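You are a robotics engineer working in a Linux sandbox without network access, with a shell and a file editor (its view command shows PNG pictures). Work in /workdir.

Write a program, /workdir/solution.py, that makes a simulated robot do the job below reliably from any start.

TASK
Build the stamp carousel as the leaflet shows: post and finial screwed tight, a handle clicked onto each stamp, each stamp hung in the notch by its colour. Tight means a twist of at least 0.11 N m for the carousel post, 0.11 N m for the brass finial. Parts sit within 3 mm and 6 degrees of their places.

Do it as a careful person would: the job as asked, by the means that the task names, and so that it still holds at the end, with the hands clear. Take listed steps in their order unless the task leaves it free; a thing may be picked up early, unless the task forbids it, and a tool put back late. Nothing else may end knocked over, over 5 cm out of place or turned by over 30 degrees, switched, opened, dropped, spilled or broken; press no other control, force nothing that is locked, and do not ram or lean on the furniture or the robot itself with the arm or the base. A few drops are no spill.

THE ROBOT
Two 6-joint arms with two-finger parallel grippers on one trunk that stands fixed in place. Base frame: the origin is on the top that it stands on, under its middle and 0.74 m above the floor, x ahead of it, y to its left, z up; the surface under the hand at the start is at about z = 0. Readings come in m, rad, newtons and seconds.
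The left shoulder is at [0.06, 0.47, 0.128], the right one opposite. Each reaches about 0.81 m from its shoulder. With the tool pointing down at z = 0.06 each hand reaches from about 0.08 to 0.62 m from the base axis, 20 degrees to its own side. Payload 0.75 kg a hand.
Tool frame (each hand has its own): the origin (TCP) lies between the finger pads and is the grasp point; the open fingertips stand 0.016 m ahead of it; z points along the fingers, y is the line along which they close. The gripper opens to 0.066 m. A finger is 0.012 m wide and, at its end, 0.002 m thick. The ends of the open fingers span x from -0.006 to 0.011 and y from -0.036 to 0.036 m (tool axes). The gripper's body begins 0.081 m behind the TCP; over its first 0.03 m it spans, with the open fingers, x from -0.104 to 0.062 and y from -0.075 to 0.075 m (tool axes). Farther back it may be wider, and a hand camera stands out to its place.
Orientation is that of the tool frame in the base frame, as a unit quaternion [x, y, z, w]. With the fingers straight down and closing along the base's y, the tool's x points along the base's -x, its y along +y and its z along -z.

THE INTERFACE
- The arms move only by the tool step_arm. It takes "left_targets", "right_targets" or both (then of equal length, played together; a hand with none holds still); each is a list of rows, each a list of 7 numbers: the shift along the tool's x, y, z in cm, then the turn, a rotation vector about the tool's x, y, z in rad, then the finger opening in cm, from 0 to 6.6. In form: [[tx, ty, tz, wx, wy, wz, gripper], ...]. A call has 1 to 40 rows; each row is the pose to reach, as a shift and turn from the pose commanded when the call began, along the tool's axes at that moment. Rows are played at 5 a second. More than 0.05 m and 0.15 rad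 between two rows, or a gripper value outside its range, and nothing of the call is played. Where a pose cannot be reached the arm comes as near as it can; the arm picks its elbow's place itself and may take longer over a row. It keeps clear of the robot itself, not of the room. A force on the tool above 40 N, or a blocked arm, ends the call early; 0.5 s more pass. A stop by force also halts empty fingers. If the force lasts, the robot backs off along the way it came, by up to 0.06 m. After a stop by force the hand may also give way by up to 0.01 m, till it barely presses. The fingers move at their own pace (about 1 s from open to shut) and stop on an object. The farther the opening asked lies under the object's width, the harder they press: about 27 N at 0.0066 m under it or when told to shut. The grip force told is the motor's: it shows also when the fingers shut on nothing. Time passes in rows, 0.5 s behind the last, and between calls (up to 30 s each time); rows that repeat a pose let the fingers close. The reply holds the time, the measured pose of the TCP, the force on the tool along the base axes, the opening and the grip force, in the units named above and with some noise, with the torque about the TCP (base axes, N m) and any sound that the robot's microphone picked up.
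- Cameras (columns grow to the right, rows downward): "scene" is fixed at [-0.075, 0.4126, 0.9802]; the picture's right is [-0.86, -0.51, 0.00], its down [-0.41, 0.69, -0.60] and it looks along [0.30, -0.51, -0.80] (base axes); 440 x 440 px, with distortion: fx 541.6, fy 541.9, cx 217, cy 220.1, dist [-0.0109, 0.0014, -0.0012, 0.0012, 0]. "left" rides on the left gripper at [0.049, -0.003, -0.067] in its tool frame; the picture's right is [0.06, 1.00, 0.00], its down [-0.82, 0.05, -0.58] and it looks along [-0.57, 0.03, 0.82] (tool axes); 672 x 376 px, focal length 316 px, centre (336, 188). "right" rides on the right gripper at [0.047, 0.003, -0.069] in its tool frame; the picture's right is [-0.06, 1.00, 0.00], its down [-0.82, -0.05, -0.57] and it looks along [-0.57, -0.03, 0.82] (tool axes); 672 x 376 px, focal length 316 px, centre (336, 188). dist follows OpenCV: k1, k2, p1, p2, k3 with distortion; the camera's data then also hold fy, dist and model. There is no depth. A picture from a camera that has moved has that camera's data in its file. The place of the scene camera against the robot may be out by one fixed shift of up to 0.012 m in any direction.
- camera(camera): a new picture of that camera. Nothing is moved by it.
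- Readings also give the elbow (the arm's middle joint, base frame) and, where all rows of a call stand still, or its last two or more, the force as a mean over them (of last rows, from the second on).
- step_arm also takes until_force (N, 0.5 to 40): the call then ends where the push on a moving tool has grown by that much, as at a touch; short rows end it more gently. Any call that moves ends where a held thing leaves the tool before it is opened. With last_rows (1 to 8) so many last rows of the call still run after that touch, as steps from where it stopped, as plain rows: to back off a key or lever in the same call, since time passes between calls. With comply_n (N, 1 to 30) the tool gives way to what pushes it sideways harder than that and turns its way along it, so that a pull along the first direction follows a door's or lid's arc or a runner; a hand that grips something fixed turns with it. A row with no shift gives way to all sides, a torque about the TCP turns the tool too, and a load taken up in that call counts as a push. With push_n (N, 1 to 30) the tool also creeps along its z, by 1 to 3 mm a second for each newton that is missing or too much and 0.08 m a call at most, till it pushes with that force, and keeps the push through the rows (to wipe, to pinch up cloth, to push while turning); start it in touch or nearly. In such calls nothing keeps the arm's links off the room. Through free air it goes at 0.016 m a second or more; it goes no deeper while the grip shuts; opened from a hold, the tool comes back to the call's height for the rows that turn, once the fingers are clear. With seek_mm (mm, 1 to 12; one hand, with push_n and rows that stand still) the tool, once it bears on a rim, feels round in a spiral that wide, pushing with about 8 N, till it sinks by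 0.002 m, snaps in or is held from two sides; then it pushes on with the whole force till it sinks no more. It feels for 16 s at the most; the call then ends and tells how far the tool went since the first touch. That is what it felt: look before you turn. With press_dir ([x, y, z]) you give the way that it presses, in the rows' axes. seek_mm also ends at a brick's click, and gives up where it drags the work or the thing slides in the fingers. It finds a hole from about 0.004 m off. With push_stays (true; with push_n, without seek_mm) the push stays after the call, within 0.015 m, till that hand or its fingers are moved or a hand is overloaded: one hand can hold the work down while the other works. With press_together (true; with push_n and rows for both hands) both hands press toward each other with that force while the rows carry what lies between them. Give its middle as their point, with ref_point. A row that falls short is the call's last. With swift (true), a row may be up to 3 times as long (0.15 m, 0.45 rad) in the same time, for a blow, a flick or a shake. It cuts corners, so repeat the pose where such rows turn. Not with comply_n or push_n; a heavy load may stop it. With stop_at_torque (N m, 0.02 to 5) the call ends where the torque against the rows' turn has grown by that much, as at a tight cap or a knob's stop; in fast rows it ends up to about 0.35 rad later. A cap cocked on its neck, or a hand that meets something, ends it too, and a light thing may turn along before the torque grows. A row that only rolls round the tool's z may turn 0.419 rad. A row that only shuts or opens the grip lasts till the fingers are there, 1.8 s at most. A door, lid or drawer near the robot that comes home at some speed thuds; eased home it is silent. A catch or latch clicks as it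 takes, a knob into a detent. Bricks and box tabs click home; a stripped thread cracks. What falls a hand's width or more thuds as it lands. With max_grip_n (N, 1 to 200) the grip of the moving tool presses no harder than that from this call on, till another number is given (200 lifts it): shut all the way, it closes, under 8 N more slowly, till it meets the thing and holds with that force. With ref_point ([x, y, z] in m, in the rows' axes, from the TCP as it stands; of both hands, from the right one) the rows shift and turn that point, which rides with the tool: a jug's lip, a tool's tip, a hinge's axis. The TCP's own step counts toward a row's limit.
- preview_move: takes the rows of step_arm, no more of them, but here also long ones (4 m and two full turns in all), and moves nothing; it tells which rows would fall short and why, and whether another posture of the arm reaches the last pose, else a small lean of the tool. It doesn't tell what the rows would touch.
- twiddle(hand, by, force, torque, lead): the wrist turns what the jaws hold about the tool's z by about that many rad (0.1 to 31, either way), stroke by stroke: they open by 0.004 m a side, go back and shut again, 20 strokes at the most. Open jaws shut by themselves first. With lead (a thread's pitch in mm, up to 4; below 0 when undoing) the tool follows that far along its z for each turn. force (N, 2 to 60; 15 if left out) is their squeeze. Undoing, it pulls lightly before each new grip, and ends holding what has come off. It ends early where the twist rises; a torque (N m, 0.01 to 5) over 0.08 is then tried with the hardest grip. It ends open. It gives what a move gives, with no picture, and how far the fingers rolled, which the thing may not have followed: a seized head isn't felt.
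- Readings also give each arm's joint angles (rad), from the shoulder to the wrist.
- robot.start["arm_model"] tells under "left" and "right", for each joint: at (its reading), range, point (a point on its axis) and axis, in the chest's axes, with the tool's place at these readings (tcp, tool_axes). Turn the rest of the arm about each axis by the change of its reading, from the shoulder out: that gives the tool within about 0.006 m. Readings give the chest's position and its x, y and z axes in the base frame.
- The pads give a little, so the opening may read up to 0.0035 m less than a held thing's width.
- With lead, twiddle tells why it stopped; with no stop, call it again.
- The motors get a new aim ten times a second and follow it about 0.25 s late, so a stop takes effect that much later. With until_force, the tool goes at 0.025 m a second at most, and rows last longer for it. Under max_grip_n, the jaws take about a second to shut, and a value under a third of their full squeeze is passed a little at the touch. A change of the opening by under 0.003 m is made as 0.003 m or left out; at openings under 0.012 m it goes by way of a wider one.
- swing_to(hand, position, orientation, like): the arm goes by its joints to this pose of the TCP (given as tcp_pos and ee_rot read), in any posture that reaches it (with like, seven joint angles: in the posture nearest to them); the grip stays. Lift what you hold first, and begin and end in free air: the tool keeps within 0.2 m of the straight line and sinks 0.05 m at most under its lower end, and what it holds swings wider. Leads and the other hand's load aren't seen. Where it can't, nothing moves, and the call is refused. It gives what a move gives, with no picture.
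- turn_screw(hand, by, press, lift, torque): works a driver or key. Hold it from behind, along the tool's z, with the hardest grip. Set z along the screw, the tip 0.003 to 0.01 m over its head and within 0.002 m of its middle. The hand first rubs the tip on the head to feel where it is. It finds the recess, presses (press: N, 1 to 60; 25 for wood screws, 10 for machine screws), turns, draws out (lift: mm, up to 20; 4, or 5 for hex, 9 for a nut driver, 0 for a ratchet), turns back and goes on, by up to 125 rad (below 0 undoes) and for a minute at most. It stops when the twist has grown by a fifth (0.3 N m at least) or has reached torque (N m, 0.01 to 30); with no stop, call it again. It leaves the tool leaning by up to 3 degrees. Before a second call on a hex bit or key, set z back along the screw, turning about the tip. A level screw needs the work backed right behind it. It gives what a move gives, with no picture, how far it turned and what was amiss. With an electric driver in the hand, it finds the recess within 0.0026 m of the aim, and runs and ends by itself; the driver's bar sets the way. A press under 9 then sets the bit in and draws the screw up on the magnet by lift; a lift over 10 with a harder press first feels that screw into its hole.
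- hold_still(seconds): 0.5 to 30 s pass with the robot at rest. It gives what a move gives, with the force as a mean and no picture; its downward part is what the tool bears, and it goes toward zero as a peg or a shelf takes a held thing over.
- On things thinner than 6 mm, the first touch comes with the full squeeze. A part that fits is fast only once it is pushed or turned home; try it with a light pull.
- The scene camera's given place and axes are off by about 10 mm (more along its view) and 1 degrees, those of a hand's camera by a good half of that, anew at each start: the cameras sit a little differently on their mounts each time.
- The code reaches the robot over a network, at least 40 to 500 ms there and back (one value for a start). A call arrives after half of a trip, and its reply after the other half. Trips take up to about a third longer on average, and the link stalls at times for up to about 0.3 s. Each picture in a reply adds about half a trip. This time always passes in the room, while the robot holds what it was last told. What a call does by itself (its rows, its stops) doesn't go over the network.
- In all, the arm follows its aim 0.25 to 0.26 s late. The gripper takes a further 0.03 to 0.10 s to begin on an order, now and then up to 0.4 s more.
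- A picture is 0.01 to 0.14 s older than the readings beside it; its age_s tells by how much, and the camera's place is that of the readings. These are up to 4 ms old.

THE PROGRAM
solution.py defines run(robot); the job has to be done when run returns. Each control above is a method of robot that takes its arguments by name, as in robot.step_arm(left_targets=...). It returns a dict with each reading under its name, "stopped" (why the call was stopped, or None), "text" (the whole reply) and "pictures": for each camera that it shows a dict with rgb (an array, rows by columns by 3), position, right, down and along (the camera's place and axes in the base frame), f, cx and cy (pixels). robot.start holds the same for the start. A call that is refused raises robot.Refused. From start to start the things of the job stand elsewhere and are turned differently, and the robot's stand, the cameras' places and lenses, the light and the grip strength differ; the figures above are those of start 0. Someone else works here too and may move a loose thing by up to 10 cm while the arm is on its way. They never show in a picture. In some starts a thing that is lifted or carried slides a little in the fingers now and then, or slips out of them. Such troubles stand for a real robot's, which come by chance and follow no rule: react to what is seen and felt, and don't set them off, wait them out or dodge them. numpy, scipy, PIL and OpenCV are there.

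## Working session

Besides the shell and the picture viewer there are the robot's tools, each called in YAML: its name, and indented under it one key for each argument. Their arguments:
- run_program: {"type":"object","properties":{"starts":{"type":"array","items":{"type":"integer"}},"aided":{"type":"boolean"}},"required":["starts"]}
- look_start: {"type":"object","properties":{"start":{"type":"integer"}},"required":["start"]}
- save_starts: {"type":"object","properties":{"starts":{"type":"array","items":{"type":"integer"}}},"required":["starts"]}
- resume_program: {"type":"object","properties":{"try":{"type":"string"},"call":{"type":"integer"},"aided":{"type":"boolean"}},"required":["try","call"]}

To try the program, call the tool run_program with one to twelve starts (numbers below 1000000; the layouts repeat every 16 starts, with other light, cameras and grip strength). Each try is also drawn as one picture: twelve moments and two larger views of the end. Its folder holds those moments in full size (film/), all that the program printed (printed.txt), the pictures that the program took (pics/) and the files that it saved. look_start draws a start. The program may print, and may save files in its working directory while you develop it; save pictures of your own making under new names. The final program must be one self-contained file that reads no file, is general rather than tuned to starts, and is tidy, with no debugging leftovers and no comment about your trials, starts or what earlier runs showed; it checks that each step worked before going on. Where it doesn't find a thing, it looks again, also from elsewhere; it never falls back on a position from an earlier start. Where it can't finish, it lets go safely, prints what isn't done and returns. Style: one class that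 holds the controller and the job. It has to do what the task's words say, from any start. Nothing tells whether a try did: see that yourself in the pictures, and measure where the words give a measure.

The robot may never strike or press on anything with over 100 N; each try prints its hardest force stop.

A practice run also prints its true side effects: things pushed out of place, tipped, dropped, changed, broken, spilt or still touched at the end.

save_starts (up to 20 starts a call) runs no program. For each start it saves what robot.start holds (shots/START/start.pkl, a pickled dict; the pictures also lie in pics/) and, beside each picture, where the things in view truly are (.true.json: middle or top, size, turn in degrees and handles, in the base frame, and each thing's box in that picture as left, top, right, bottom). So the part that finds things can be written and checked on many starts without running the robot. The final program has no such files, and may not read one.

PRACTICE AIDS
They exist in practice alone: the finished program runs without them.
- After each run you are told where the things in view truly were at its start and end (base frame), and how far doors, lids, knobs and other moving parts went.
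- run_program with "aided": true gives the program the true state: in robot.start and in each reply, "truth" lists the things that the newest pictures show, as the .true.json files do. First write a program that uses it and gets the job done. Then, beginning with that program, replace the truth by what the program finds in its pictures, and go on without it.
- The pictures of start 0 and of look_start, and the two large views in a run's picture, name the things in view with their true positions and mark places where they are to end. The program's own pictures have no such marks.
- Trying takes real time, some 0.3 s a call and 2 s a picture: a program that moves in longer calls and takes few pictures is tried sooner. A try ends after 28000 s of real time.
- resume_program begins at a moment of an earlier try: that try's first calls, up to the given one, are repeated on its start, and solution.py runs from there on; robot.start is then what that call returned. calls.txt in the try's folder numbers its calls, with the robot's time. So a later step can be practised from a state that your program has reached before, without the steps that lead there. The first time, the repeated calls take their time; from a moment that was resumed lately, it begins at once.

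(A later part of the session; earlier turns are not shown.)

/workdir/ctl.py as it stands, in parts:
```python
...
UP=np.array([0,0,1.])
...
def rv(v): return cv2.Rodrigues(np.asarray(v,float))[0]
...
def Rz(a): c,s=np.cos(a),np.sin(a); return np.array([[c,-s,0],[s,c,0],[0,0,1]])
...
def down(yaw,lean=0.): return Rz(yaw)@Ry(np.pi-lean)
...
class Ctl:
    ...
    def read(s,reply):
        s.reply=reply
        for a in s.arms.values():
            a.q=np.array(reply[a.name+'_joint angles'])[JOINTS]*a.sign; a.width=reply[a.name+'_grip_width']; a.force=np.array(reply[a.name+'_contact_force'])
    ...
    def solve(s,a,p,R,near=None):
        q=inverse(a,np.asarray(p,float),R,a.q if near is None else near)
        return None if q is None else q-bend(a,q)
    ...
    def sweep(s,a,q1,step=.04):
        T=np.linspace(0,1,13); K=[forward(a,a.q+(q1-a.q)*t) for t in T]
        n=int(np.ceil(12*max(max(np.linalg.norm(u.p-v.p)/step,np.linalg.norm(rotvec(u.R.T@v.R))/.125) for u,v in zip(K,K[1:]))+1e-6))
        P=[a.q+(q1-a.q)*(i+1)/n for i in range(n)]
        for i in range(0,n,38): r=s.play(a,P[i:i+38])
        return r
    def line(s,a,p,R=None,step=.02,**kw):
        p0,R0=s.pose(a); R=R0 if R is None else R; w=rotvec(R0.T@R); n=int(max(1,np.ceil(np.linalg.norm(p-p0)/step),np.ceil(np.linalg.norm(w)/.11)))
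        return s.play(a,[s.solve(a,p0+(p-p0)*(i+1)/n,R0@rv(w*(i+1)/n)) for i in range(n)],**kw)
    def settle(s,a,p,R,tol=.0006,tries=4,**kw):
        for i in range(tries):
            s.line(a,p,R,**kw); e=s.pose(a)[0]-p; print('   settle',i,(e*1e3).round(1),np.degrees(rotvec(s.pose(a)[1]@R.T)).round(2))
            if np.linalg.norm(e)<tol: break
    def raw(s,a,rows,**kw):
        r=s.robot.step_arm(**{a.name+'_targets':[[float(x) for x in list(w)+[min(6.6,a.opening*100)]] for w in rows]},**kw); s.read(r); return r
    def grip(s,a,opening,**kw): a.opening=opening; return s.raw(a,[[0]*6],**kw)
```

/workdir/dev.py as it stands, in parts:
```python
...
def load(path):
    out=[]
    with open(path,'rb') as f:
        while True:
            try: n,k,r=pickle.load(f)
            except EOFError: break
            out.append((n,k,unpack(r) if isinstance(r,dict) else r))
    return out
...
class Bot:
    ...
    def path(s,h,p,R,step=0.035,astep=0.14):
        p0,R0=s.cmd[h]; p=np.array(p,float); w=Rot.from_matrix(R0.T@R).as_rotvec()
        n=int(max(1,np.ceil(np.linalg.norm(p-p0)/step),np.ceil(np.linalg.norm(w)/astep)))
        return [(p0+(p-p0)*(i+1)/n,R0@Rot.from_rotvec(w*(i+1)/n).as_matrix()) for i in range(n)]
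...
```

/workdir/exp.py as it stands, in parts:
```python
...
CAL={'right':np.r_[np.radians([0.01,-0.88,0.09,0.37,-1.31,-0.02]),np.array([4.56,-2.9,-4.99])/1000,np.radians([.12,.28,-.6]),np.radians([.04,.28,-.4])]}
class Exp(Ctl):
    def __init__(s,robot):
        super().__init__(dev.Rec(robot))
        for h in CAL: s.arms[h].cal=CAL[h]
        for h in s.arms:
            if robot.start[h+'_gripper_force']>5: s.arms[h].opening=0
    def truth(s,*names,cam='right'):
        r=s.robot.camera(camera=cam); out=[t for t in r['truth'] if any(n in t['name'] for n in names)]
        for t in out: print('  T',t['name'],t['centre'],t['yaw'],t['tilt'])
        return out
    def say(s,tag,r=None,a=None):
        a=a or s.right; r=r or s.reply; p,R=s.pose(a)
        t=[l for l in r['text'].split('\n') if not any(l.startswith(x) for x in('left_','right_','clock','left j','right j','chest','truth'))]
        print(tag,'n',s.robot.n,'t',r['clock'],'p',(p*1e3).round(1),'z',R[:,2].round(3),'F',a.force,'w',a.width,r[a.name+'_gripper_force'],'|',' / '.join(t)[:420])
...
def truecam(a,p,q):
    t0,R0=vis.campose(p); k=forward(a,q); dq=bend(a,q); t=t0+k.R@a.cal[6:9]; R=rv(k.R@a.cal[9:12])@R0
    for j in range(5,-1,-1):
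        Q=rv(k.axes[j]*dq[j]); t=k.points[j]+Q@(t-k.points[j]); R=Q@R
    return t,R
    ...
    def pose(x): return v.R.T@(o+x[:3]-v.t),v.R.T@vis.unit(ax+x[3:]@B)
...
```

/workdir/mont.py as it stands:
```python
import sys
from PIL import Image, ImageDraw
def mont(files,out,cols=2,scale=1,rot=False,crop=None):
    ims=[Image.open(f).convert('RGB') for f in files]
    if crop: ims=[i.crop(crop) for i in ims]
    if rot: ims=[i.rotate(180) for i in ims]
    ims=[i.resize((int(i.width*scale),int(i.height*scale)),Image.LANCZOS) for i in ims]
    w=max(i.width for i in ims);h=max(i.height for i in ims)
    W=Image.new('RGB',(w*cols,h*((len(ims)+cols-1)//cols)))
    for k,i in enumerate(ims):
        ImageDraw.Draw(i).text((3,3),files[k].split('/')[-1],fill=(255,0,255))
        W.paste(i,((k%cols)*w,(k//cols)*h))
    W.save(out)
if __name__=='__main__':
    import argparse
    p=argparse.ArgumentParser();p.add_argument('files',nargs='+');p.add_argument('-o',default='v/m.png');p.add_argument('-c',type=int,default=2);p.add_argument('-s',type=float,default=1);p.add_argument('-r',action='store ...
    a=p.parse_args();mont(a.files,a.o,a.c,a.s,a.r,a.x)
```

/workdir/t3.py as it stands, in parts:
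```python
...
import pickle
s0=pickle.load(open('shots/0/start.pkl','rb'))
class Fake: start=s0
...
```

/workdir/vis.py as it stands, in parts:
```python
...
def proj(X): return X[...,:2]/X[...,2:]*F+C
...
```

```bash
cd /workdir; tail -7 runs/013_start0/calls.txt; cat > solution.py <<'E'
import sys; sys.path.insert(0,'/workdir')
from exp import *
def run(robot):
    s=Exp(robot); a=s.right
    F=np.array([.261,-.182,0])
    s.grip(a,.05); s.line(a,F+[0,0,.18])
    W=np.array([.423,-.415,0]); R=down(.15)
    s.sweep(a,s.solve(a,W+[0,0,.15],R)); T=s.truth('wheel'); W[:2]=T[0]['centre'][:2]
    s.line(a,W+[0,0,.06],R); s.settle(a,W+[0,0,.027],R,tries=2); s.grip(a,0); s.say('grip'); s.truth('wheel')
    s.line(a,W+[0,0,.17],R); s.truth('wheel')
    R=down(.96); s.sweep(a,s.solve(a,F+[0,0,.17],R)); s.settle(a,F+[0,0,.165],R,tries=2); T=s.truth('wheel','post')
    d=np.array([t for t in T if 'wheel' in t['name']][0]['centre'])-s.pose(a)[0]; print(d)
    F[:2]-=d[:2]
    for z in(.152,.145,.135,.122):
        s.line(a,F+[0,0,z],R,step=.004,contact=True); s.say('down'); s.truth('wheel')
    s.grip(a,.045); s.line(a,F+[0,0,.19]); s.truth('wheel','post')
    N=np.array([.289,-.423,0]); R=down(.2); s.sweep(a,s.solve(a,N+[0,0,.19],R)); s.line(a,N+[0,0,.08],R); T=s.truth('finial'); N[:2]=T[0]['centre'][:2]
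    s.settle(a,N+[0,0,.0195],R,tries=2); s.grip(a,0); s.say('grip'); s.truth('finial')
    s.line(a,N+[0,0,.18],R); R=down(.96+2.7); s.sweep(a,s.solve(a,F+[0,0,.18],R)); s.settle(a,F+[0,0,.162],R,tries=2); s.truth('finial','post','wheel')
E
```

```text
50 196.3 s step_arm
51 197.6 s step_arm
52 197.7 s camera
53 199.4 s step_arm
54 199.7 s camera
55 201.4 s step_arm
56 201.5 s camera
```

resume_program:
  try: "runs/013_start0"
  call: 51
  aided: true

```text
start 0: the program ran to its end; ended at 247 s after 38 calls; force stops 0; side effects: carousel finial is still touched; picture: runs/014_start0/film.png
truly, at the start (base frame, m): carousel foot middle [0.264, -0.175, 0.019], turned 45.0 degrees; carousel wheel middle [0.423, -0.415, 0.012], turned 5.0 degrees; red stamp block middle [0.218, -0.015, 0.015], turned 58.0 degrees; yellow stamp block middle [0.277, 0.067, 0.015], turned -104.0 degrees; green stamp block middle [0.165, -0.31, 0.015], turned 108.0 degrees; blue stamp block middle [0.198, 0.078, 0.015], turned -26.0 degrees; purple stamp block middle [0.199, 0.152, 0.015], turned -133.0 degrees; pink stamp block middle [0.455, 0.105, 0.015], turned -94.0 degrees; carousel post middle [0.259, -0.339, 0.053], turned 105.0 degrees; brass finial middle [0.289, -0.423, 0.014], turned -102.0 degrees; stamp handle middle [0.418, 0.02, 0.022], turned 13.0 degrees; stamp handle middle [0.356, 0.0, 0.012], turned 159.0 degrees; stamp handle middle [0.415, -0.115, 0.012], turned -99.0 degrees; stamp handle middle [0.544, 0.075, 0.011], turned 159.0 degrees; stamp handle middle [0.465, -0.011, 0.038], turned 90.0 degrees; stamp handle middle [0.48, -0.158, 0.011], turned -60.0 degrees
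truly, at the end (base frame, m): carousel foot middle [0.262, -0.182, 0.019], turned 28.0 degrees; carousel wheel middle [0.261, -0.183, 0.108], turned 44.0 degrees; red stamp block middle [0.218, -0.015, 0.015], turned 58.0 degrees; yellow stamp block middle [0.277, 0.067, 0.015], turned -104.0 degrees; green stamp block middle [0.165, -0.31, 0.015], turned 108.0 degrees; blue stamp block middle [0.198, 0.078, 0.015], turned -26.0 degrees; purple stamp block middle [0.199, 0.152, 0.015], turned -133.0 degrees; pink stamp block middle [0.455, 0.105, 0.015], turned -94.0 degrees; carousel post middle [0.262, -0.182, 0.079], turned 80.0 degrees; brass finial middle [0.259, -0.186, 0.156], turned 98.0 degrees; stamp handle middle [0.418, 0.02, 0.022], turned 13.0 degrees; stamp handle middle [0.356, 0.0, 0.012], turned 159.0 degrees; stamp handle middle [0.415, -0.115, 0.012], turned -99.0 degrees; stamp handle middle [0.544, 0.075, 0.011], turned 159.0 degrees; stamp handle middle [0.465, -0.011, 0.038], turned 90.0 degrees; stamp handle middle [0.48, -0.158, 0.011], turned -60.0 degrees
  T carousel wheel [0.423, -0.415, 0.012] 5.0 0
   settle 0 [-2.7 -1.8 -2.1] [-0.24  0.53  0.21]
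   settle 1 [-1.   2.2 -0.9] [-0.28  0.12  0.22]
grip n 8 t 209.3 p [ 422.7 -412.2   26.5] z [-0.    -0.002 -1.   ] F [ 0.  -0.6  0.3] w 0.0286 27.0 | 
  T carousel wheel [0.423, -0.413, 0.012] 4.0 0
  T carousel wheel [0.422, -0.417, 0.153] 4.0 1
   settle 0 [-1.4  1.3 -3. ] [-0.26 -0.2   0.39]
   settle 1 [-1.5 -0.9 -3. ] [-0.59  0.23  0.06]
  T carousel wheel [0.26, -0.18, 0.149] 50.0 0
  T carousel post [0.261, -0.182, 0.079] 80.0 0
[ 0.     0.003 -0.013]
down n 16 t 218.3 p [ 261.4 -184.3  154.1] z [ 0.001  0.004 -1.   ] F [ 2.4  4.6 -0.2] w 0.0286 27.1 | 
  T carousel wheel [0.262, -0.182, 0.14] 50.0 0
down n 18 t 219.9 p [ 260.9 -185.   146.4] z [-0.     0.006 -1.   ] F [0.2 0.9 1.7] w 0.0286 27.3 | 
  T carousel wheel [0.262, -0.182, 0.133] 50.0 0
down n 20 t 221.5 p [ 261.2 -184.6  137.1] z [-0.001  0.005 -1.   ] F [-1.4 -1.5  4. ] w 0.0286 26.9 | 
  T carousel wheel [0.262, -0.182, 0.124] 47.0 6
down n 22 t 223.3 p [ 261.1 -184.7  125. ] z [-0.     0.005 -1.   ] F [-1.5 -2.8  3.9] w 0.0284 27.1 | 
  T carousel wheel [0.262, -0.182, 0.112] 44.0 2
  T carousel wheel [0.261, -0.183, 0.108] 44.0 0
  T carousel post [0.262, -0.182, 0.079] 80.0 0
  T brass finial [0.289, -0.423, 0.014] -102.0 0
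   settle 0 [-0.7 -0.3  0.5] [-0.01 -0.06  0.17]
   settle 1 [-0.  -0.2 -0.7] [-0.07  0.22  0.17]
grip n 32 t 235.8 p [ 289.8 -422.4   18.8] z [ 0.001  0.003 -1.   ] F [-4.2 -1.2  2. ] w 0.0232 26.4 | 
  T brass finial [0.289, -0.423, 0.014] -100.0 0
   settle 0 [1.5 2.2 1.4] [ 0.27 -0.44  0.08]
   settle 1 [ 0.8 -0.8 -1.2] [-0.14  0.06 -0.13]
  T carousel wheel [0.261, -0.183, 0.108] 44.0 0
  T carousel post [0.262, -0.182, 0.079] 80.0 0
  T brass finial [0.259, -0.186, 0.156] 98.0 1
```

```bash
cd /workdir; ls runs/014_start0/pics/*.png | tr '\n' ' '; F=($(ls runs/014_start0/pics/*.png)); n=${#F[@]}; python3 mont.py -r -c 2 -s 1 ${F[2]} ${F[4]} ${F[$((n-5))]} ${F[$((n-4))]} ${F[$((n-2))]} ${F[$((n-1))]} -o v/m.png
```

```text
runs/014_start0/pics/069_right.png runs/014_start0/pics/074_right.png runs/014_start0/pics/077_right.png runs/014_start0/pics/081_right.png runs/014_start0/pics/083_right.png runs/014_start0/pics/085_right.png runs/014_start0/pics/087_right.png runs/014_start0/pics/090_right.png runs/014_start0/pics/093_right.png runs/014_start0/pics/096_right.png runs/014_start0/pics/101_right.png runs/014_start0/pics/106_right.png 
```

View /workdir/v/m.png

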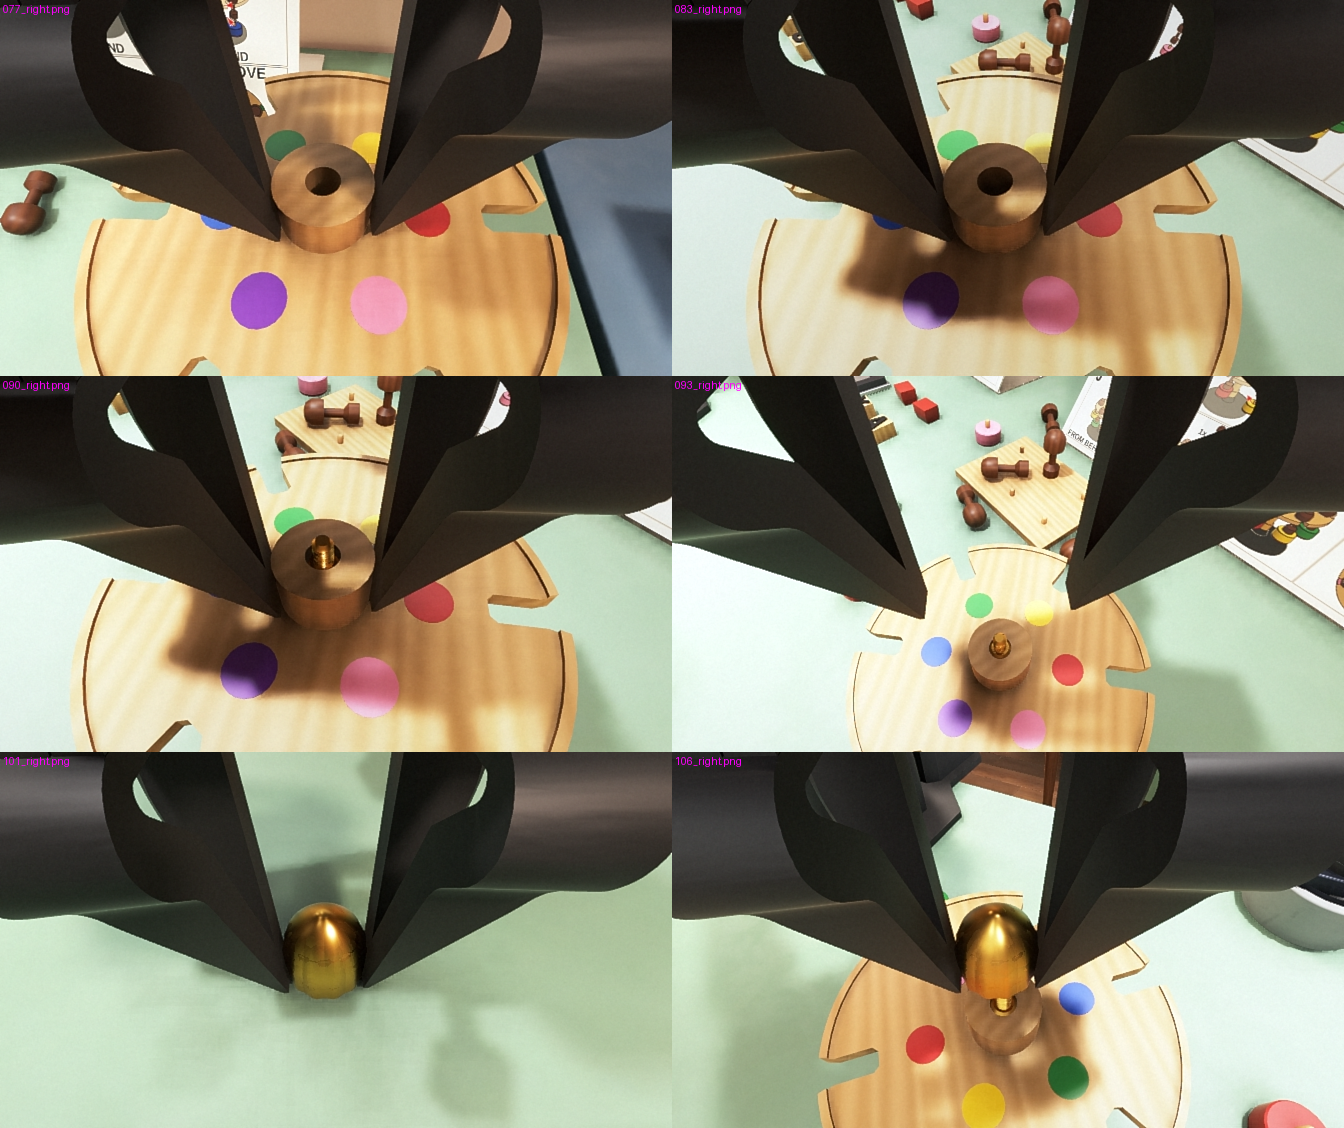

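```bash
cd /workdir; tail -1 runs/014_start0/calls.txt; cat > solution.py <<'E'
import sys; sys.path.insert(0,'/workdir')
from exp import *
def run(robot):
    s=Exp(robot); a=s.right
    F=np.array([.2618,-.1822,0])
    def get(n): return np.array(s.truth(n)[0]['centre'])
    for z in(.148,.147,.139):
        c=get('finial'); P,R=s.pose(a); s.line(a,P+F+[0,0,z]-c,R,step=.002,contact=z<.14); s.say('mv')
    c=get('finial'); P,R=s.pose(a); ref=[float(x) for x in R.T@(c-P)]; print(ref,a.q)
    for i in range(8):
        n=int((2.85-a.q[5])/.4)
        s.raw(a,[[0,0,.4*(k+1)/6.28*.1,0,0,.4*(k+1)] for k in range(n)],stop_at_torque=.15); s.say('turn'); print(s.reply['right_torque'],a.q[5]); s.truth('finial','foot','wheel')
        if s.reply['stopped']: break
        s.grip(a,.036); n=int((2.85+a.q[5])/.4)
        s.raw(a,[[0,0,0,0,0,-.4*(k+1)] for k in range(n)])
        c=get('finial'); P,R=s.pose(a); R=down(np.arctan2(-R[1,0],-R[0,0])); s.line(a,c+[0,0,.006],R); s.grip(a,0); s.say('regrip')
    for i in range(3): s.raw(a,[[0,0,0,0,0,.03*(k+1)] for k in range(3)]); print(s.reply['right_torque'],a.q[5]); s.truth('finial','foot','wheel')
    s.grip(a,.04); s.line(a,F+[0,0,.2])
E
```

```text
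89 247.2 s camera
```

resume_program:
  try: "runs/014_start0"
  call: 89
  aided: true

```text
start 0: the program ran to its end; ended at 334 s after 66 calls; force stops 0; side effects: none; picture: runs/015_start0/film.png
truly, at the start (base frame, m): carousel foot middle [0.264, -0.175, 0.019], turned 45.0 degrees; carousel wheel middle [0.423, -0.415, 0.012], turned 5.0 degrees; red stamp block middle [0.218, -0.015, 0.015], turned 58.0 degrees; yellow stamp block middle [0.277, 0.067, 0.015], turned -104.0 degrees; green stamp block middle [0.165, -0.31, 0.015], turned 108.0 degrees; blue stamp block middle [0.198, 0.078, 0.015], turned -26.0 degrees; purple stamp block middle [0.199, 0.152, 0.015], turned -133.0 degrees; pink stamp block middle [0.455, 0.105, 0.015], turned -94.0 degrees; carousel post middle [0.259, -0.339, 0.053], turned 105.0 degrees; brass finial middle [0.289, -0.423, 0.014], turned -102.0 degrees; stamp handle middle [0.418, 0.02, 0.022], turned 13.0 degrees; stamp handle middle [0.356, 0.0, 0.012], turned 159.0 degrees; stamp handle middle [0.415, -0.115, 0.012], turned -99.0 degrees; stamp handle middle [0.544, 0.075, 0.011], turned 159.0 degrees; stamp handle middle [0.465, -0.011, 0.038], turned 90.0 degrees; stamp handle middle [0.48, -0.158, 0.011], turned -60.0 degrees
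truly, at the end (base frame, m): carousel foot middle [0.262, -0.177, 0.019], turned 6.0 degrees; carousel wheel middle [0.262, -0.177, 0.108], turned 22.0 degrees; red stamp block middle [0.218, -0.015, 0.015], turned 58.0 degrees; yellow stamp block middle [0.277, 0.067, 0.015], turned -104.0 degrees; green stamp block middle [0.165, -0.31, 0.015], turned 108.0 degrees; blue stamp block middle [0.198, 0.078, 0.015], turned -26.0 degrees; purple stamp block middle [0.199, 0.152, 0.015], turned -133.0 degrees; pink stamp block middle [0.455, 0.105, 0.015], turned -94.0 degrees; brass finial middle [0.262, -0.177, 0.134], turned 76.0 degrees; stamp handle middle [0.418, 0.02, 0.022], turned 13.0 degrees; stamp handle middle [0.356, 0.0, 0.012], turned 159.0 degrees; stamp handle middle [0.415, -0.115, 0.012], turned -99.0 degrees; stamp handle middle [0.544, 0.075, 0.011], turned 159.0 degrees; stamp handle middle [0.465, -0.011, 0.038], turned 90.0 degrees; stamp handle middle [0.48, -0.158, 0.011], turned -60.0 degrees; iron chase middle [0.332, 0.405, 0.009], turned -90.0 degrees
.0243 27.1 | 
[-0.1, 0.26, 0.05] 2.505
  T carousel foot [0.262, -0.179, 0.019] 24.0 0
  T carousel wheel [0.262, -0.179, 0.108] 40.0 0
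  T brass finial [0.262, -0.179, 0.137] 0.0 0
  T brass finial [0.262, -0.179, 0.137] 0.0 0
regrip n 35 t 293.6 p [ 262.7 -179.5  141.9] z [ 0.004  0.004 -1.   ] F [1.8 1.6 5.5] w 0.0232 26.8 | 
turn n 36 t 296.8 p [ 262.7 -179.5  140.9] z [-0.003  0.006 -1.   ] F [-0.6 -0.3  1.7] w 0.0232 27.2 | 
[-0.06, -0.09, 0.05] 2.482
  T carousel foot [0.262, -0.179, 0.019] 24.0 0
  T carousel wheel [0.262, -0.179, 0.108] 40.0 0
  T brass finial [0.262, -0.179, 0.136] 61.0 0
  T brass finial [0.262, -0.179, 0.136] 61.0 0
regrip n 42 t 303.5 p [ 262.6 -179.5  144. ] z [ 0.006 -0.    -1.   ] F [2.2 0.9 0. ] w 0.024 27.5 | 
turn n 43 t 306.7 p [ 262.1 -179.2  144. ] z [ 0.004  0.001 -1.   ] F [ 0.6  1.6 -0.8] w 0.0238 27.6 | 
[-0.14, 0.06, -0.02] 2.485
  T carousel foot [0.261, -0.179, 0.019] 21.0 0
  T carousel wheel [0.261, -0.178, 0.108] 37.0 0
  T brass finial [0.261, -0.178, 0.135] 127.0 0
  T brass finial [0.261, -0.178, 0.135] 127.0 0
regrip n 49 t 313.5 p [ 260.9 -179.6  140.4] z [-0.005 -0.005 -1.   ] F [1.  0.1 5.2] w 0.024 27.1 | 
turn n 50 t 316.7 p [ 261.7 -179.6  139.4] z [-0.004 -0.004 -1.   ] F [ 0.5 -0.3  4.8] w 0.0238 26.9 | 
[0.11, -0.18, 0.02] 2.489
  T carousel foot [0.261, -0.179, 0.019] 21.0 0
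  T carousel wheel [0.261, -0.178, 0.108] 37.0 0
  T brass finial [0.261, -0.178, 0.134] -167.0 0
  T brass finial [0.261, -0.179, 0.135] -167.0 0
regrip n 56 t 324.4 p [ 262.8 -178.6  142.3] z [ 0.004  0.004 -1.   ] F [ 0.   1.7 -0.8] w 0.0243 27.1 | 
turn n 57 t 326.6 p [ 262.  -178.6  142.3] z [ 0.002  0.003 -1.   ] F [0.6 1.4 0.7] w 0.0238 27.0 | stopped in row 7 (right hand): the torque grew by the amount asked; the commanded pose is now the measured one
[-0.08, 0.04, -0.19] -0.38
  T carousel foot [0.262, -0.177, 0.019] 6.0 0
  T carousel wheel [0.262, -0.177, 0.108] 22.0 0
  T brass finial [0.262, -0.177, 0.134] 77.0 0
[-0.09, 0.06, 0.2] -0.34
  T carousel foot [0.262, -0.177, 0.019] 6.0 0
  T carousel wheel [0.262, -0.177, 0.108] 22.0 0
  T brass finial [0.262, -0.177, 0.134] 77.0 0
[-0.09, 0.12, 0.21] -0.251
  T carousel foot [0.262, -0.177, 0.019] 6.0 0
  T carousel wheel [0.262, -0.177, 0.108] 22.0 0
  T brass finial [0.262, -0.177, 0.134] 76.0 0
[0.05, 0.01, 0.29] -0.171
  T carousel foot [0.262, -0.177, 0.019] 6.0 0
  T carousel wheel [0.262, -0.177, 0.108] 22.0 0
  T brass finial [0.262, -0.177, 0.134] 76.0 0
```

```bash
cd /workdir; grep -v "foot\|wheel" runs/015_start0/printed.txt | cut -c1-150 | head -32
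```

```text
  T brass finial [0.259, -0.186, 0.156] 98.0 1
mv n 2 t 249.3 p [ 262.5 -184.1  151.4] z [-0.008 -0.012 -1.   ] F [-0.7  0.1  1.4] w 0.0232 26.8 | 
  T brass finial [0.26, -0.184, 0.147] 98.0 2
mv n 4 t 250.7 p [ 263.2 -183.   149.7] z [-0.01  -0.016 -1.   ] F [-2.1 -3.6 -2.6] w 0.0232 27.2 | 
  T brass finial [0.261, -0.183, 0.145] 98.0 2
mv n 6 t 252.5 p [ 264.1 -181.8  144.5] z [-0.006 -0.009 -1.   ] F [-1.9  0.   8.2] w 0.0232 27.3 | 
  T brass finial [0.262, -0.183, 0.14] 99.0 0
[-0.0023095332621724577, -3.622610447460444e-05, 0.00454091825763518] [ 0.955  0.035  1.812 -0.007  1.326 -2.704]
turn n 8 t 256.0 p [ 262.2 -181.3  143. ] z [-0.011 -0.01  -1.   ] F [-1.6 -0.1  5.6] w 0.0232 27.1 | 
[0.08, 0.03, -0.02] 2.491
  T brass finial [0.262, -0.183, 0.139] 164.0 0
  T brass finial [0.262, -0.183, 0.139] 164.0 0
regrip n 14 t 263.5 p [ 262.6 -183.   147.7] z [ 0.01   0.008 -1.   ] F [3.3 1.9 0.8] w 0.024 27.1 | 
turn n 15 t 266.7 p [ 262.2 -182.4  147.3] z [ 0.013  0.012 -1.   ] F [ 3.4  2.1 -0.6] w 0.0235 26.4 | 
[-0.09, -0.06, 0.04] 2.494
  T brass finial [0.262, -0.183, 0.139] -129.0 0
  T brass finial [0.262, -0.183, 0.139] -129.0 0
regrip n 21 t 273.5 p [ 263.9 -182.   146.7] z [ 0.003  0.003 -1.   ] F [-2.4 -2.3 -0.8] w 0.024 26.8 | 
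turn n 22 t 276.7 p [ 261.6 -178.7  147.3] z [ 0.001  0.012 -1.   ] F [-0.7  1.3 -0.8] w 0.024 27.0 | 
[0.03, 0.11, 0.01] 2.484
  T brass finial [0.261, -0.181, 0.138] -64.0 1
  T brass finial [0.262, -0.179, 0.138] -62.0 0
regrip n 28 t 283.6 p [ 263.2 -179.8  147. ] z [ 0.01   0.005 -1.   ] F [-0.3 -1.7  3.1] w 0.0243 27.1 | 
turn n 29 t 286.9 p [ 262.2 -179.5  145.5] z [ 0.008 -0.001 -1.   ] F [1.5 0.4 2.1] w 0.0243 27.1 | 
[-0.1, 0.26, 0.05] 2.505
  T brass finial [0.262, -0.179, 0.137] 0.0 0
  T brass finial [0.262, -0.179, 0.137] 0.0 0
regrip n 35 t 293.6 p [ 262.7 -179.5  141.9] z [ 0.004  0.004 -1.   ] F [1.8 1.6 5.5] w 0.0232 26.8 | 
turn n 36 t 296.8 p [ 262.7 -179.5  140.9] z [-0.003  0.006 -1.   ] F [-0.6 -0.3  1.7] w 0.0232 27.2 | 
[-0.06, -0.09, 0.05] 2.482
  T brass finial [0.262, -0.179, 0.136] 61.0 0
  T brass finial [0.262, -0.179, 0.136] 61.0 0
```

```bash
cd /workdir; tail -1 runs/015_start0/calls.txt; cat > solution.py <<'E'
import sys; sys.path.insert(0,'/workdir')
from exp import *
def run(robot):
    s=Exp(robot); a=s.right
    def near(n,p): 
        T=s.robot.camera(camera='right')['truth']; T=[t for t in T if n in t['name']]
        if not T: print('  none'); return None
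        t=min(T,key=lambda t:np.linalg.norm(np.array(t['centre'])-p)); print('  T',t['name'],t['centre'],t['yaw'],t['tilt']); return np.array(t['centre'])
    H=np.array([.4002,-.1127,.0125]); ax=np.array([np.cos(np.radians(171)),np.sin(np.radians(171)),.07]); ax/=np.linalg.norm(ax)
    s.line(a,np.array([.262,-.177,.23]))
    R=down(np.radians(-9),np.radians(40)); P=H-R@[.003,0,.007]; a.opening=.042
    s.sweep(a,s.solve(a,P+[.02,0,.2],R)); near('handle',H)
    s.line(a,P+[0,0,.04],R); near('handle',H); s.settle(a,P,R,tries=2); s.grip(a,0); s.say('grip'); near('handle',H)
    P,R=s.pose(a); hh=R.T@(H-P); ha=R.T@ax
    s.line(a,P+[0,0,.08],R); near('handle',H+[0,0,.08])
    S=np.array([.35,-.06,.0433]); Q=rv(np.cross(ax,UP)/np.linalg.norm(np.cross(ax,UP))*np.arccos(ax[2]))
    for az in range(0,360,30):
        R2=Rz(np.radians(az))@Q@R; q=s.solve(a,S-R2@hh,R2); print(az,R2[:,2],q)
    R2=Rz(np.radians(180))@Q@R; P2=S-R2@hh
    s.line(a,P+[.02,0,.2],R)
    s.sweep(a,s.solve(a,P2+[0,0,.17],R2)); s.say('turned'); near('handle',S+[0,0,.17])
E
```

```text
155 333.4 s step_arm
```

resume_program:
  try: "runs/015_start0"
  call: 155
  aided: true

```text
start 0: the program ran to its end; ended at 356 s after 14 calls; force stops 1, the hardest at 50 N; side effects: none; picture: runs/016_start0/film.png
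truly, at the start (base frame, m): carousel foot middle [0.264, -0.175, 0.019], turned 45.0 degrees; carousel wheel middle [0.423, -0.415, 0.012], turned 5.0 degrees; red stamp block middle [0.218, -0.015, 0.015], turned 58.0 degrees; yellow stamp block middle [0.277, 0.067, 0.015], turned -104.0 degrees; green stamp block middle [0.165, -0.31, 0.015], turned 108.0 degrees; blue stamp block middle [0.198, 0.078, 0.015], turned -26.0 degrees; purple stamp block middle [0.199, 0.152, 0.015], turned -133.0 degrees; pink stamp block middle [0.455, 0.105, 0.015], turned -94.0 degrees; carousel post middle [0.259, -0.339, 0.053], turned 105.0 degrees; brass finial middle [0.289, -0.423, 0.014], turned -102.0 degrees; stamp handle middle [0.418, 0.02, 0.022], turned 13.0 degrees; stamp handle middle [0.356, 0.0, 0.012], turned 159.0 degrees; stamp handle middle [0.415, -0.115, 0.012], turned -99.0 degrees; stamp handle middle [0.544, 0.075, 0.011], turned 159.0 degrees; stamp handle middle [0.465, -0.011, 0.038], turned 90.0 degrees; stamp handle middle [0.48, -0.158, 0.011], turned -60.0 degrees
truly, at the end (base frame, m): carousel foot middle [0.263, -0.18, 0.019], turned 9.0 degrees; carousel wheel middle [0.263, -0.18, 0.108], turned 24.0 degrees; red stamp block middle [0.218, -0.015, 0.015], turned 58.0 degrees; yellow stamp block middle [0.277, 0.067, 0.015], turned -104.0 degrees; green stamp block middle [0.165, -0.31, 0.015], turned 108.0 degrees; blue stamp block middle [0.198, 0.078, 0.015], turned -26.0 degrees; purple stamp block middle [0.199, 0.152, 0.015], turned -133.0 degrees; pink stamp block middle [0.455, 0.105, 0.015], turned -94.0 degrees; stamp handle middle [0.418, 0.02, 0.022], turned 13.0 degrees; stamp handle middle [0.356, 0.0, 0.012], turned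 159.0 degrees; stamp handle middle [0.415, -0.115, 0.012], turned -99.0 degrees; stamp handle middle [0.544, 0.075, 0.011], turned 159.0 degrees; stamp handle middle [0.465, -0.011, 0.038], turned 90.0 degrees; stamp handle middle [0.48, -0.158, 0.011], turned -60.0 degrees; peg board middle [0.435, -0.011, 0.009], turned -90.0 degrees; iron chase middle [0.332, 0.405, 0.009], turned -90.0 degrees
  T stamp handle [0.415, -0.115, 0.012] -99.0 85
  T stamp handle [0.415, -0.115, 0.012] -99.0 85
   settle 0 [ 9.5 11.5 36.6] [-1.58 -3.54  5.98]
STOP stopped in row 2 (right hand): the force on the tool passed its limit at 50 N (the readings are from after the stop); the commanded pose is now the measured one
   settle 1 [ 7.9 12.8 37.2] [-2.83 -3.24  7.37]
grip n 8 t 344.9 p [407.4 -99.5  57.6] z [ 0.691 -0.05  -0.722] F [0.3 1.  1. ] w 0.0 19.7 | stops so far: 1, the hardest at 50 N
  T stamp handle [0.415, -0.115, 0.012] -99.0 85
  T stamp handle [0.415, -0.115, 0.012] -99.0 85
0 [-0.654  0.163 -0.739] None
30 [-0.648 -0.186 -0.739] None
60 [-0.468 -0.485 -0.739] None
90 [-0.163 -0.654 -0.739] None
120 [ 0.186 -0.648 -0.739] None
150 [ 0.485 -0.468 -0.739] [ 1.293  0.826  1.086 -0.642  1.642 -1.146]
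180 [ 0.654 -0.163 -0.739] [ 1.319  0.535  1.633 -0.842  1.159 -1.308]
210 [ 0.648  0.186 -0.739] [ 1.227  0.318  2.014 -1.129  0.675 -1.479]
240 [ 0.468  0.485 -0.739] [ 0.984  0.217  2.181 -1.477  0.145 -1.701]
270 [ 0.163  0.654 -0.739] [ 0.721  0.287  2.067 -1.91  -0.395 -1.846]
300 [-0.186  0.648 -0.739] [0.598 0.486 1.72  0.931 0.938 1.133]
330 [-0.485  0.468 -0.739] [0.606 0.762 1.209 0.726 1.424 0.993]
turned n 13 t 355.4 p [301.3 -67.8 212.4] z [ 0.66  -0.168 -0.732] F [-0.2 -4.9 -1. ] w 0.0 20.3 | stops so far: 1, the hardest at 50 N
  T stamp handle [0.356, 0.0, 0.012] 159.0 87
```

```bash
cd /workdir; python3 an4.py 2>&1 | grep -A2 "004_start0 +grav" ; cat > solution.py <<'E'
import sys; sys.path.insert(0,'/workdir')
from exp import *
def run(robot):
    s=Exp(robot); a=s.right; b=s.left
    s.sweep(b,s.solve(b,[.33,.17,.27],down(-1.2,1.45)@Rz(2.9)) if 0 else s.solve(b,[.27,.15,.30],down(-1.1,1.0)))
    for i,(yaw,g) in enumerate(((-1.1+np.pi/2,.042),(-1.1,.042),(-1.1+np.pi,.042))):
        a.opening=g; s.sweep(a,s.solve(a,[.40,-.11,.26],down(yaw))); s.robot.camera(camera='left'); print(a.q,b.q)
E
```

```text
004_start0 +grav 1804.8 rms 0.508 geom [ 0.11  2.51  1.56 -0.2  -0.2 ]
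    off [ 1.23 -1.01 -0.24 -1.48 -1.82  1.75] mnt [-9.85 -4.62 -1.15] [0.35 0.11 0.5 ] sag [0.09 0.18 0.08] tau [0. 0. 0. 0. 0. 0.] bias -0.44 -0.0
    off [ 0.01 -0.88  0.09  0.37 -1.31 -0.02] mnt [ 4.56 -2.9  -4.99] [ 0.12  0.28 -0.6 ] sag [ 0.04  0.28 -0.4 ] tau [ 0. -0. -0.  0.  0.  0.] bias -0.42 0.0
```

run_program:
  starts: [0]
  aided: true

```text
start 0: the program ran to its end; ended at 16 s after 7 calls; force stops 0; side effects: none; picture: runs/017_start0/film.png
truly, at the start (base frame, m): carousel foot middle [0.264, -0.175, 0.019], turned 45.0 degrees; carousel wheel middle [0.423, -0.415, 0.012], turned 5.0 degrees; red stamp block middle [0.218, -0.015, 0.015], turned 58.0 degrees; yellow stamp block middle [0.277, 0.067, 0.015], turned -104.0 degrees; green stamp block middle [0.165, -0.31, 0.015], turned 108.0 degrees; blue stamp block middle [0.198, 0.078, 0.015], turned -26.0 degrees; purple stamp block middle [0.199, 0.152, 0.015], turned -133.0 degrees; pink stamp block middle [0.455, 0.105, 0.015], turned -94.0 degrees; carousel post middle [0.259, -0.339, 0.053], turned 105.0 degrees; brass finial middle [0.289, -0.423, 0.014], turned -102.0 degrees; stamp handle middle [0.418, 0.02, 0.022], turned 13.0 degrees; stamp handle middle [0.356, 0.0, 0.012], turned 159.0 degrees; stamp handle middle [0.415, -0.115, 0.012], turned -99.0 degrees; stamp handle middle [0.544, 0.075, 0.011], turned 159.0 degrees; stamp handle middle [0.465, -0.011, 0.038], turned 90.0 degrees; stamp handle middle [0.48, -0.158, 0.011], turned -60.0 degrees
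truly, at the end (base frame, m): carousel foot middle [0.264, -0.175, 0.019], turned 45.0 degrees; carousel wheel middle [0.423, -0.415, 0.012], turned 5.0 degrees; red stamp block middle [0.218, -0.015, 0.015], turned 58.0 degrees; yellow stamp block middle [0.277, 0.067, 0.015], turned -104.0 degrees; green stamp block middle [0.165, -0.31, 0.015], turned 108.0 degrees; blue stamp block middle [0.198, 0.078, 0.015], turned -26.0 degrees; purple stamp block middle [0.199, 0.152, 0.015], turned -133.0 degrees; carousel post middle [0.259, -0.339, 0.053], turned 105.0 degrees; brass finial middle [0.289, -0.423, 0.014], turned -102.0 degrees; stamp handle middle [0.418, 0.02, 0.022], turned 13.0 degrees; stamp handle middle [0.356, 0.0, 0.012], turned 159.0 degrees; stamp handle middle [0.415, -0.115, 0.012], turned -99.0 degrees; stamp handle middle [0.544, 0.075, 0.011], turned 159.0 degrees; stamp handle middle [0.465, -0.011, 0.038], turned 90.0 degrees; stamp handle middle [0.48, -0.158, 0.011], turned -60.0 degrees; peg board middle [0.435, -0.011, 0.009], turned -90.0 degrees
[ 0.824  0.616  0.559 -0.014  1.997  0.342] [-0.915 -0.466  2.094 -0.291  0.552  0.37 ]
[ 0.813  0.637  0.497 -0.01   2.025  1.913] [-0.916 -0.466  2.096 -0.291  0.55   0.37 ]
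[ 0.813  0.62   0.55  -0.009  1.995 -1.23 ] [-0.916 -0.468  2.098 -0.291  0.55   0.368]
```

```bash
cd /workdir; python3 - <<'E'
s=open('exp.py').read()
s=s.replace("class Exp","CAL['left']=np.r_[np.radians([-1.23,-1.01,-0.24,1.48,-1.82,-1.75]),np.array([-9.85,-4.62,-1.15])/1000,np.radians([.35,.11,.5]),np.radians([.09,.18,.08])]\nclass Exp",1)
open('exp.py','w').write(s)
E
cat > t4.py <<'E'
from exp import *
import pickle
s0=pickle.load(open('shots/0/start.pkl','rb'))
class Fake: start=s0
c=Ctl(Fake); a=c.right; b=c.left; a.cal=CAL['right']; b.cal=CAL['left']; ims=[]
for n,k,r in dev.load('runs/017_start0/log.pkl'):
    if n=='step_arm': c.read(r)
    if n=='camera':
        p=r['pictures']['left']; t,Rc=truecam(b,p,b.q); P,R=c.pose(a)
        # rectified side view: plane through the tool axis facing the camera
        e=R.T@(t-P); i=0 if abs(e[1])>abs(e[0]) else 1; print(e)
        g=np.zeros((600,520,3)); g[...,i]=(np.arange(520)-260)[None]/2000; g[...,2]=(np.arange(600)-540)[:,None]/2000
        U=vis.proj((P+g@R.T-t)@Rc); im=cv2.remap((255*(p['rgb']/255)**.5).astype(np.uint8),U[...,0].astype('f'),U[...,1].astype('f'),cv2.INTER_CUBIC)
        for m in range(-120,121,20):
            cv2.line(im,(260+2*m,0),(260+2*m,600),(255,0,255) if m==0 else(0,120,255),1); cv2.putText(im,str(m),(250+2*m,595),0,.35,(255,0,0))
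        for m in range(-260,21,20):
            cv2.line(im,(0,540+2*m),(520,540+2*m),(255,0,255) if m==0 else(0,120,255),1); cv2.putText(im,str(m),(0,538+2*m),0,.35,(255,0,0))
        ims.append(im)
cv2.imwrite('v/m.png',np.hstack(ims)[:,:,::-1])
E
python3 t4.py
```

```text
[ 0.006  0.364 -0.051]
[ 0.368 -0.013 -0.041]
[-0.369  0.012 -0.048]
```

View /workdir/v/m.png

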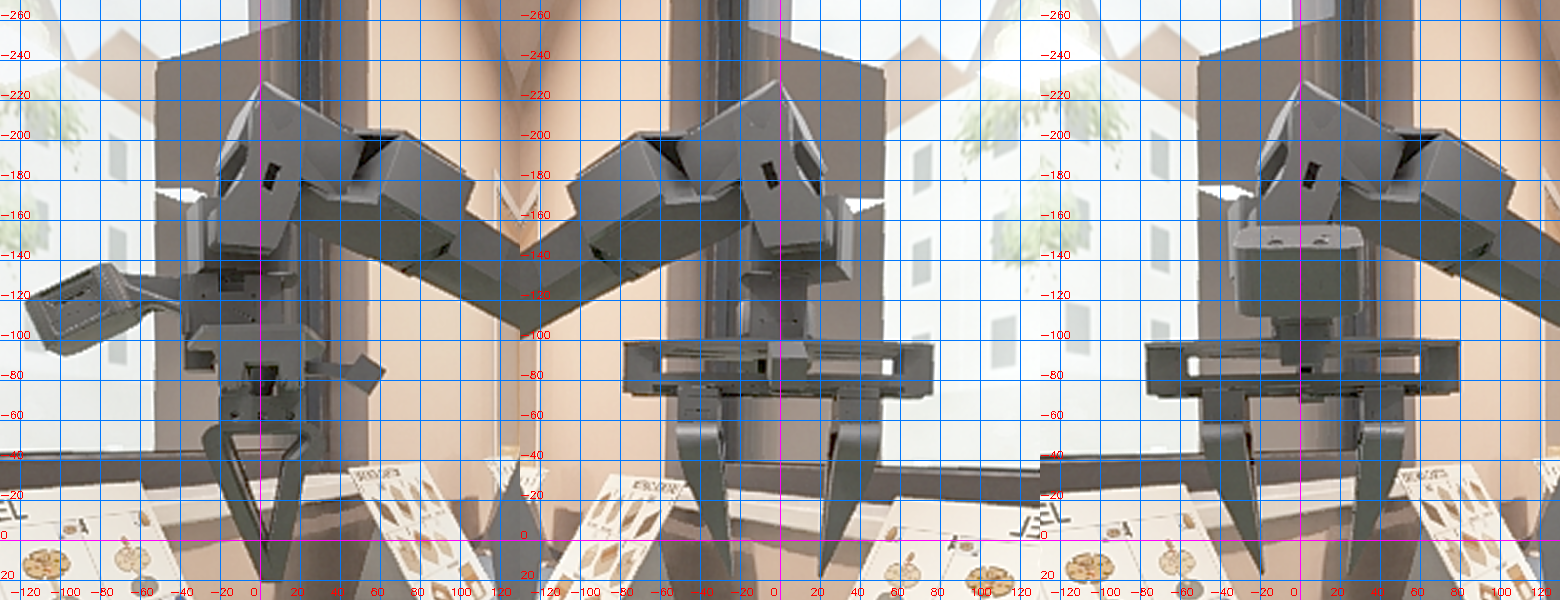

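```bash
cd /workdir; cat >> exp.py <<'E'
def near(s,a,n,p):
    T=s.robot.camera(camera=a.name)['truth']; T=[t for t in T if n in t['name']]
    if not T: print('  none'); return None
    t=min(T,key=lambda t:np.linalg.norm(np.array(t['centre'])-p)); print('  T',t['name'],t['centre'],t['yaw'],t['tilt']); return np.array(t['centre'])
E
cat > solution.py <<'E'
import sys; sys.path.insert(0,'/workdir')
from exp import *
def run(robot):
    s=Exp(robot); b=s.right; a=s.left
    s.line(b,np.array([.262,-.177,.23])); s.sweep(b,s.solve(b,[.33,-.4,.25],down(.2)))
    ax=np.array([np.cos(np.radians(69)),np.sin(np.radians(69)),.06]); ax/=np.linalg.norm(ax); H=np.array([.356,0,.0115])+.015*ax
    R=down(np.radians(69-180),np.radians(45)); P=H-R@[.003,0,.007]; a.opening=.042
    s.sweep(a,s.solve(a,P+[0,0,.15],R)); near(s,a,'handle',H)
    s.line(a,P+[0,0,.04],R); near(s,a,'handle',H); s.settle(a,P,R,tries=2); s.grip(a,0); s.say('grip',a=a); near(s,a,'handle',H)
    P,R=s.pose(a); hh=R.T@(H-P); ha=R.T@ax
    s.line(a,P+[0,0,.12],R); near(s,a,'handle',H+[0,0,.12])
    S=np.array([.30,.005,.0433]); Q=rv(np.cross(ax,UP)/np.linalg.norm(np.cross(ax,UP))*np.arccos(ax[2]))
    R2=Rz(np.radians(200))@Q@R; P2=S-R2@hh
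    s.sweep(a,s.solve(a,P2+[0,0,.14],R2)); s.say('turned',a=a); near(s,a,'handle',S+[0,0,.14])
    s.line(a,P2+[0,0,.008],R2); near(s,a,'handle',S); s.line(a,P2-[0,0,.001],R2,step=.003,contact=True); near(s,a,'handle',S); s.say('down',a=a)
    s.grip(a,.042); near(s,a,'handle',S); s.line(a,P2+[0,0,.1],R2); near(s,a,'handle',S)
    s.sweep(a,s.solve(a,[.33,.4,.25],down(-.2)))
E
```

```text
(no output)
```

resume_program:
  try: "runs/015_start0"
  call: 155
  aided: true

```text
start 0: the program ran to its end; ended at 370 s after 23 calls; force stops 0; side effects: none; picture: runs/018_start0/film.png
truly, at the start (base frame, m): carousel foot middle [0.264, -0.175, 0.019], turned 45.0 degrees; carousel wheel middle [0.423, -0.415, 0.012], turned 5.0 degrees; red stamp block middle [0.218, -0.015, 0.015], turned 58.0 degrees; yellow stamp block middle [0.277, 0.067, 0.015], turned -104.0 degrees; green stamp block middle [0.165, -0.31, 0.015], turned 108.0 degrees; blue stamp block middle [0.198, 0.078, 0.015], turned -26.0 degrees; purple stamp block middle [0.199, 0.152, 0.015], turned -133.0 degrees; pink stamp block middle [0.455, 0.105, 0.015], turned -94.0 degrees; carousel post middle [0.259, -0.339, 0.053], turned 105.0 degrees; brass finial middle [0.289, -0.423, 0.014], turned -102.0 degrees; stamp handle middle [0.418, 0.02, 0.022], turned 13.0 degrees; stamp handle middle [0.356, 0.0, 0.012], turned 159.0 degrees; stamp handle middle [0.415, -0.115, 0.012], turned -99.0 degrees; stamp handle middle [0.544, 0.075, 0.011], turned 159.0 degrees; stamp handle middle [0.465, -0.011, 0.038], turned 90.0 degrees; stamp handle middle [0.48, -0.158, 0.011], turned -60.0 degrees
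truly, at the end (base frame, m): carousel foot middle [0.262, -0.177, 0.019], turned 6.0 degrees; carousel wheel middle [0.262, -0.177, 0.108], turned 22.0 degrees; red stamp block middle [0.218, -0.015, 0.015], turned 58.0 degrees; yellow stamp block middle [0.277, 0.067, 0.015], turned -104.0 degrees; green stamp block middle [0.165, -0.31, 0.015], turned 108.0 degrees; blue stamp block middle [0.198, 0.078, 0.015], turned -26.0 degrees; purple stamp block middle [0.199, 0.152, 0.015], turned -133.0 degrees; pink stamp block middle [0.455, 0.105, 0.015], turned -94.0 degrees; brass finial middle [0.262, -0.177, 0.134], turned 76.0 degrees; stamp handle middle [0.44, 0.013, 0.022], turned 28.0 degrees; stamp handle middle [0.304, -0.043, 0.012], turned 3.0 degrees; stamp handle middle [0.415, -0.115, 0.012], turned -99.0 degrees; stamp handle middle [0.544, 0.075, 0.011], turned 159.0 degrees; stamp handle middle [0.47, -0.011, 0.038], turned 88.0 degrees; stamp handle middle [0.48, -0.158, 0.011], turned -60.0 degrees; iron chase middle [0.332, 0.405, 0.009], turned -90.0 degrees
  T stamp handle [0.356, 0.0, 0.012] 159.0 87
  T stamp handle [0.356, 0.0, 0.012] 159.0 87
   settle 0 [-11.3 -13.   10.7] [-2.14 -1.47 -2.74]
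   settle 1 [-10.3 -12.7  10.3] [-1.97 -2.01 -2.96]
grip n 9 t 348.2 p [359.6   8.4  29.2] z [-0.248 -0.674 -0.696] F [-2.6 -4.  23.2] w 0.0078 27.0 | 
  T stamp handle [0.355, 0.002, 0.012] 153.0 85
  T stamp handle [0.374, 0.02, 0.101] 158.0 87
turned n 13 t 356.9 p [299.   22.1 180.7] z [-0.021 -0.649 -0.761] F [ 3.8 -4.6 -0.2] w 0.0076 26.7 | 
  T stamp handle [0.298, 0.009, 0.168] 46.0 170
  T stamp handle [0.299, 0.008, 0.038] 47.0 171
  T stamp handle [0.299, 0.008, 0.028] 45.0 168
down n 18 t 361.3 p [300.2  20.3  41.6] z [-0.017 -0.661 -0.75 ] F [-0.9  1.2  6.8] w 0.0076 27.3 | 
  T stamp handle [0.304, -0.043, 0.012] 3.0 85
  T stamp handle [0.304, -0.043, 0.012] 3.0 85
```

```bash
cd /workdir; cat > solution.py <<'E'
import sys; sys.path.insert(0,'/workdir')
from exp import *
def run(robot):
    s=Exp(robot); a=s.right
    s.line(a,np.array([.262,-.177,.23]))
    H=np.array([.465,-.011,.0532]); R=down(np.radians(48.6),np.radians(12)); P=H-R@[.003,0,.009]; a.opening=.042
    s.sweep(a,s.solve(a,P+[-.02,-.02,.15],R)); s.line(a,P+[0,0,.04],R); near(s,a,'handle',H)
    s.settle(a,P,R,tries=2); s.grip(a,0); s.say('grip'); 
    s.line(a,P+[0,0,.03],R); s.say('lift'); near(s,a,'handle',H+[0,0,.02])
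    B=np.array([.218,-.015,0]); s.line(a,P+[-.02,-.02,.09],R); R=down(np.radians(60),np.radians(12))
    s.sweep(a,s.solve(a,B+[0,0,.14],R)); s.line(a,B+[0,0,.09],R)
    for z in (.062,.061,.054,.050,.046,.042,.038):
        c=near(s,a,'handle',B+[0,0,.06]); P,R=s.pose(a); d=B+[0,0,z]-c
        if z<.052: d[:2]=0
        s.line(a,P+d,R,step=.002,contact=z<.056); s.say('down')
    near(s,a,'handle',B+[0,0,.06]); P,R=s.pose(a); s.line(a,P+[0,0,.04],R); s.say('lift'); near(s,a,'handle',B+[0,0,.1]); near(s,a,'red',B)
E
```

```text
(no output)
```

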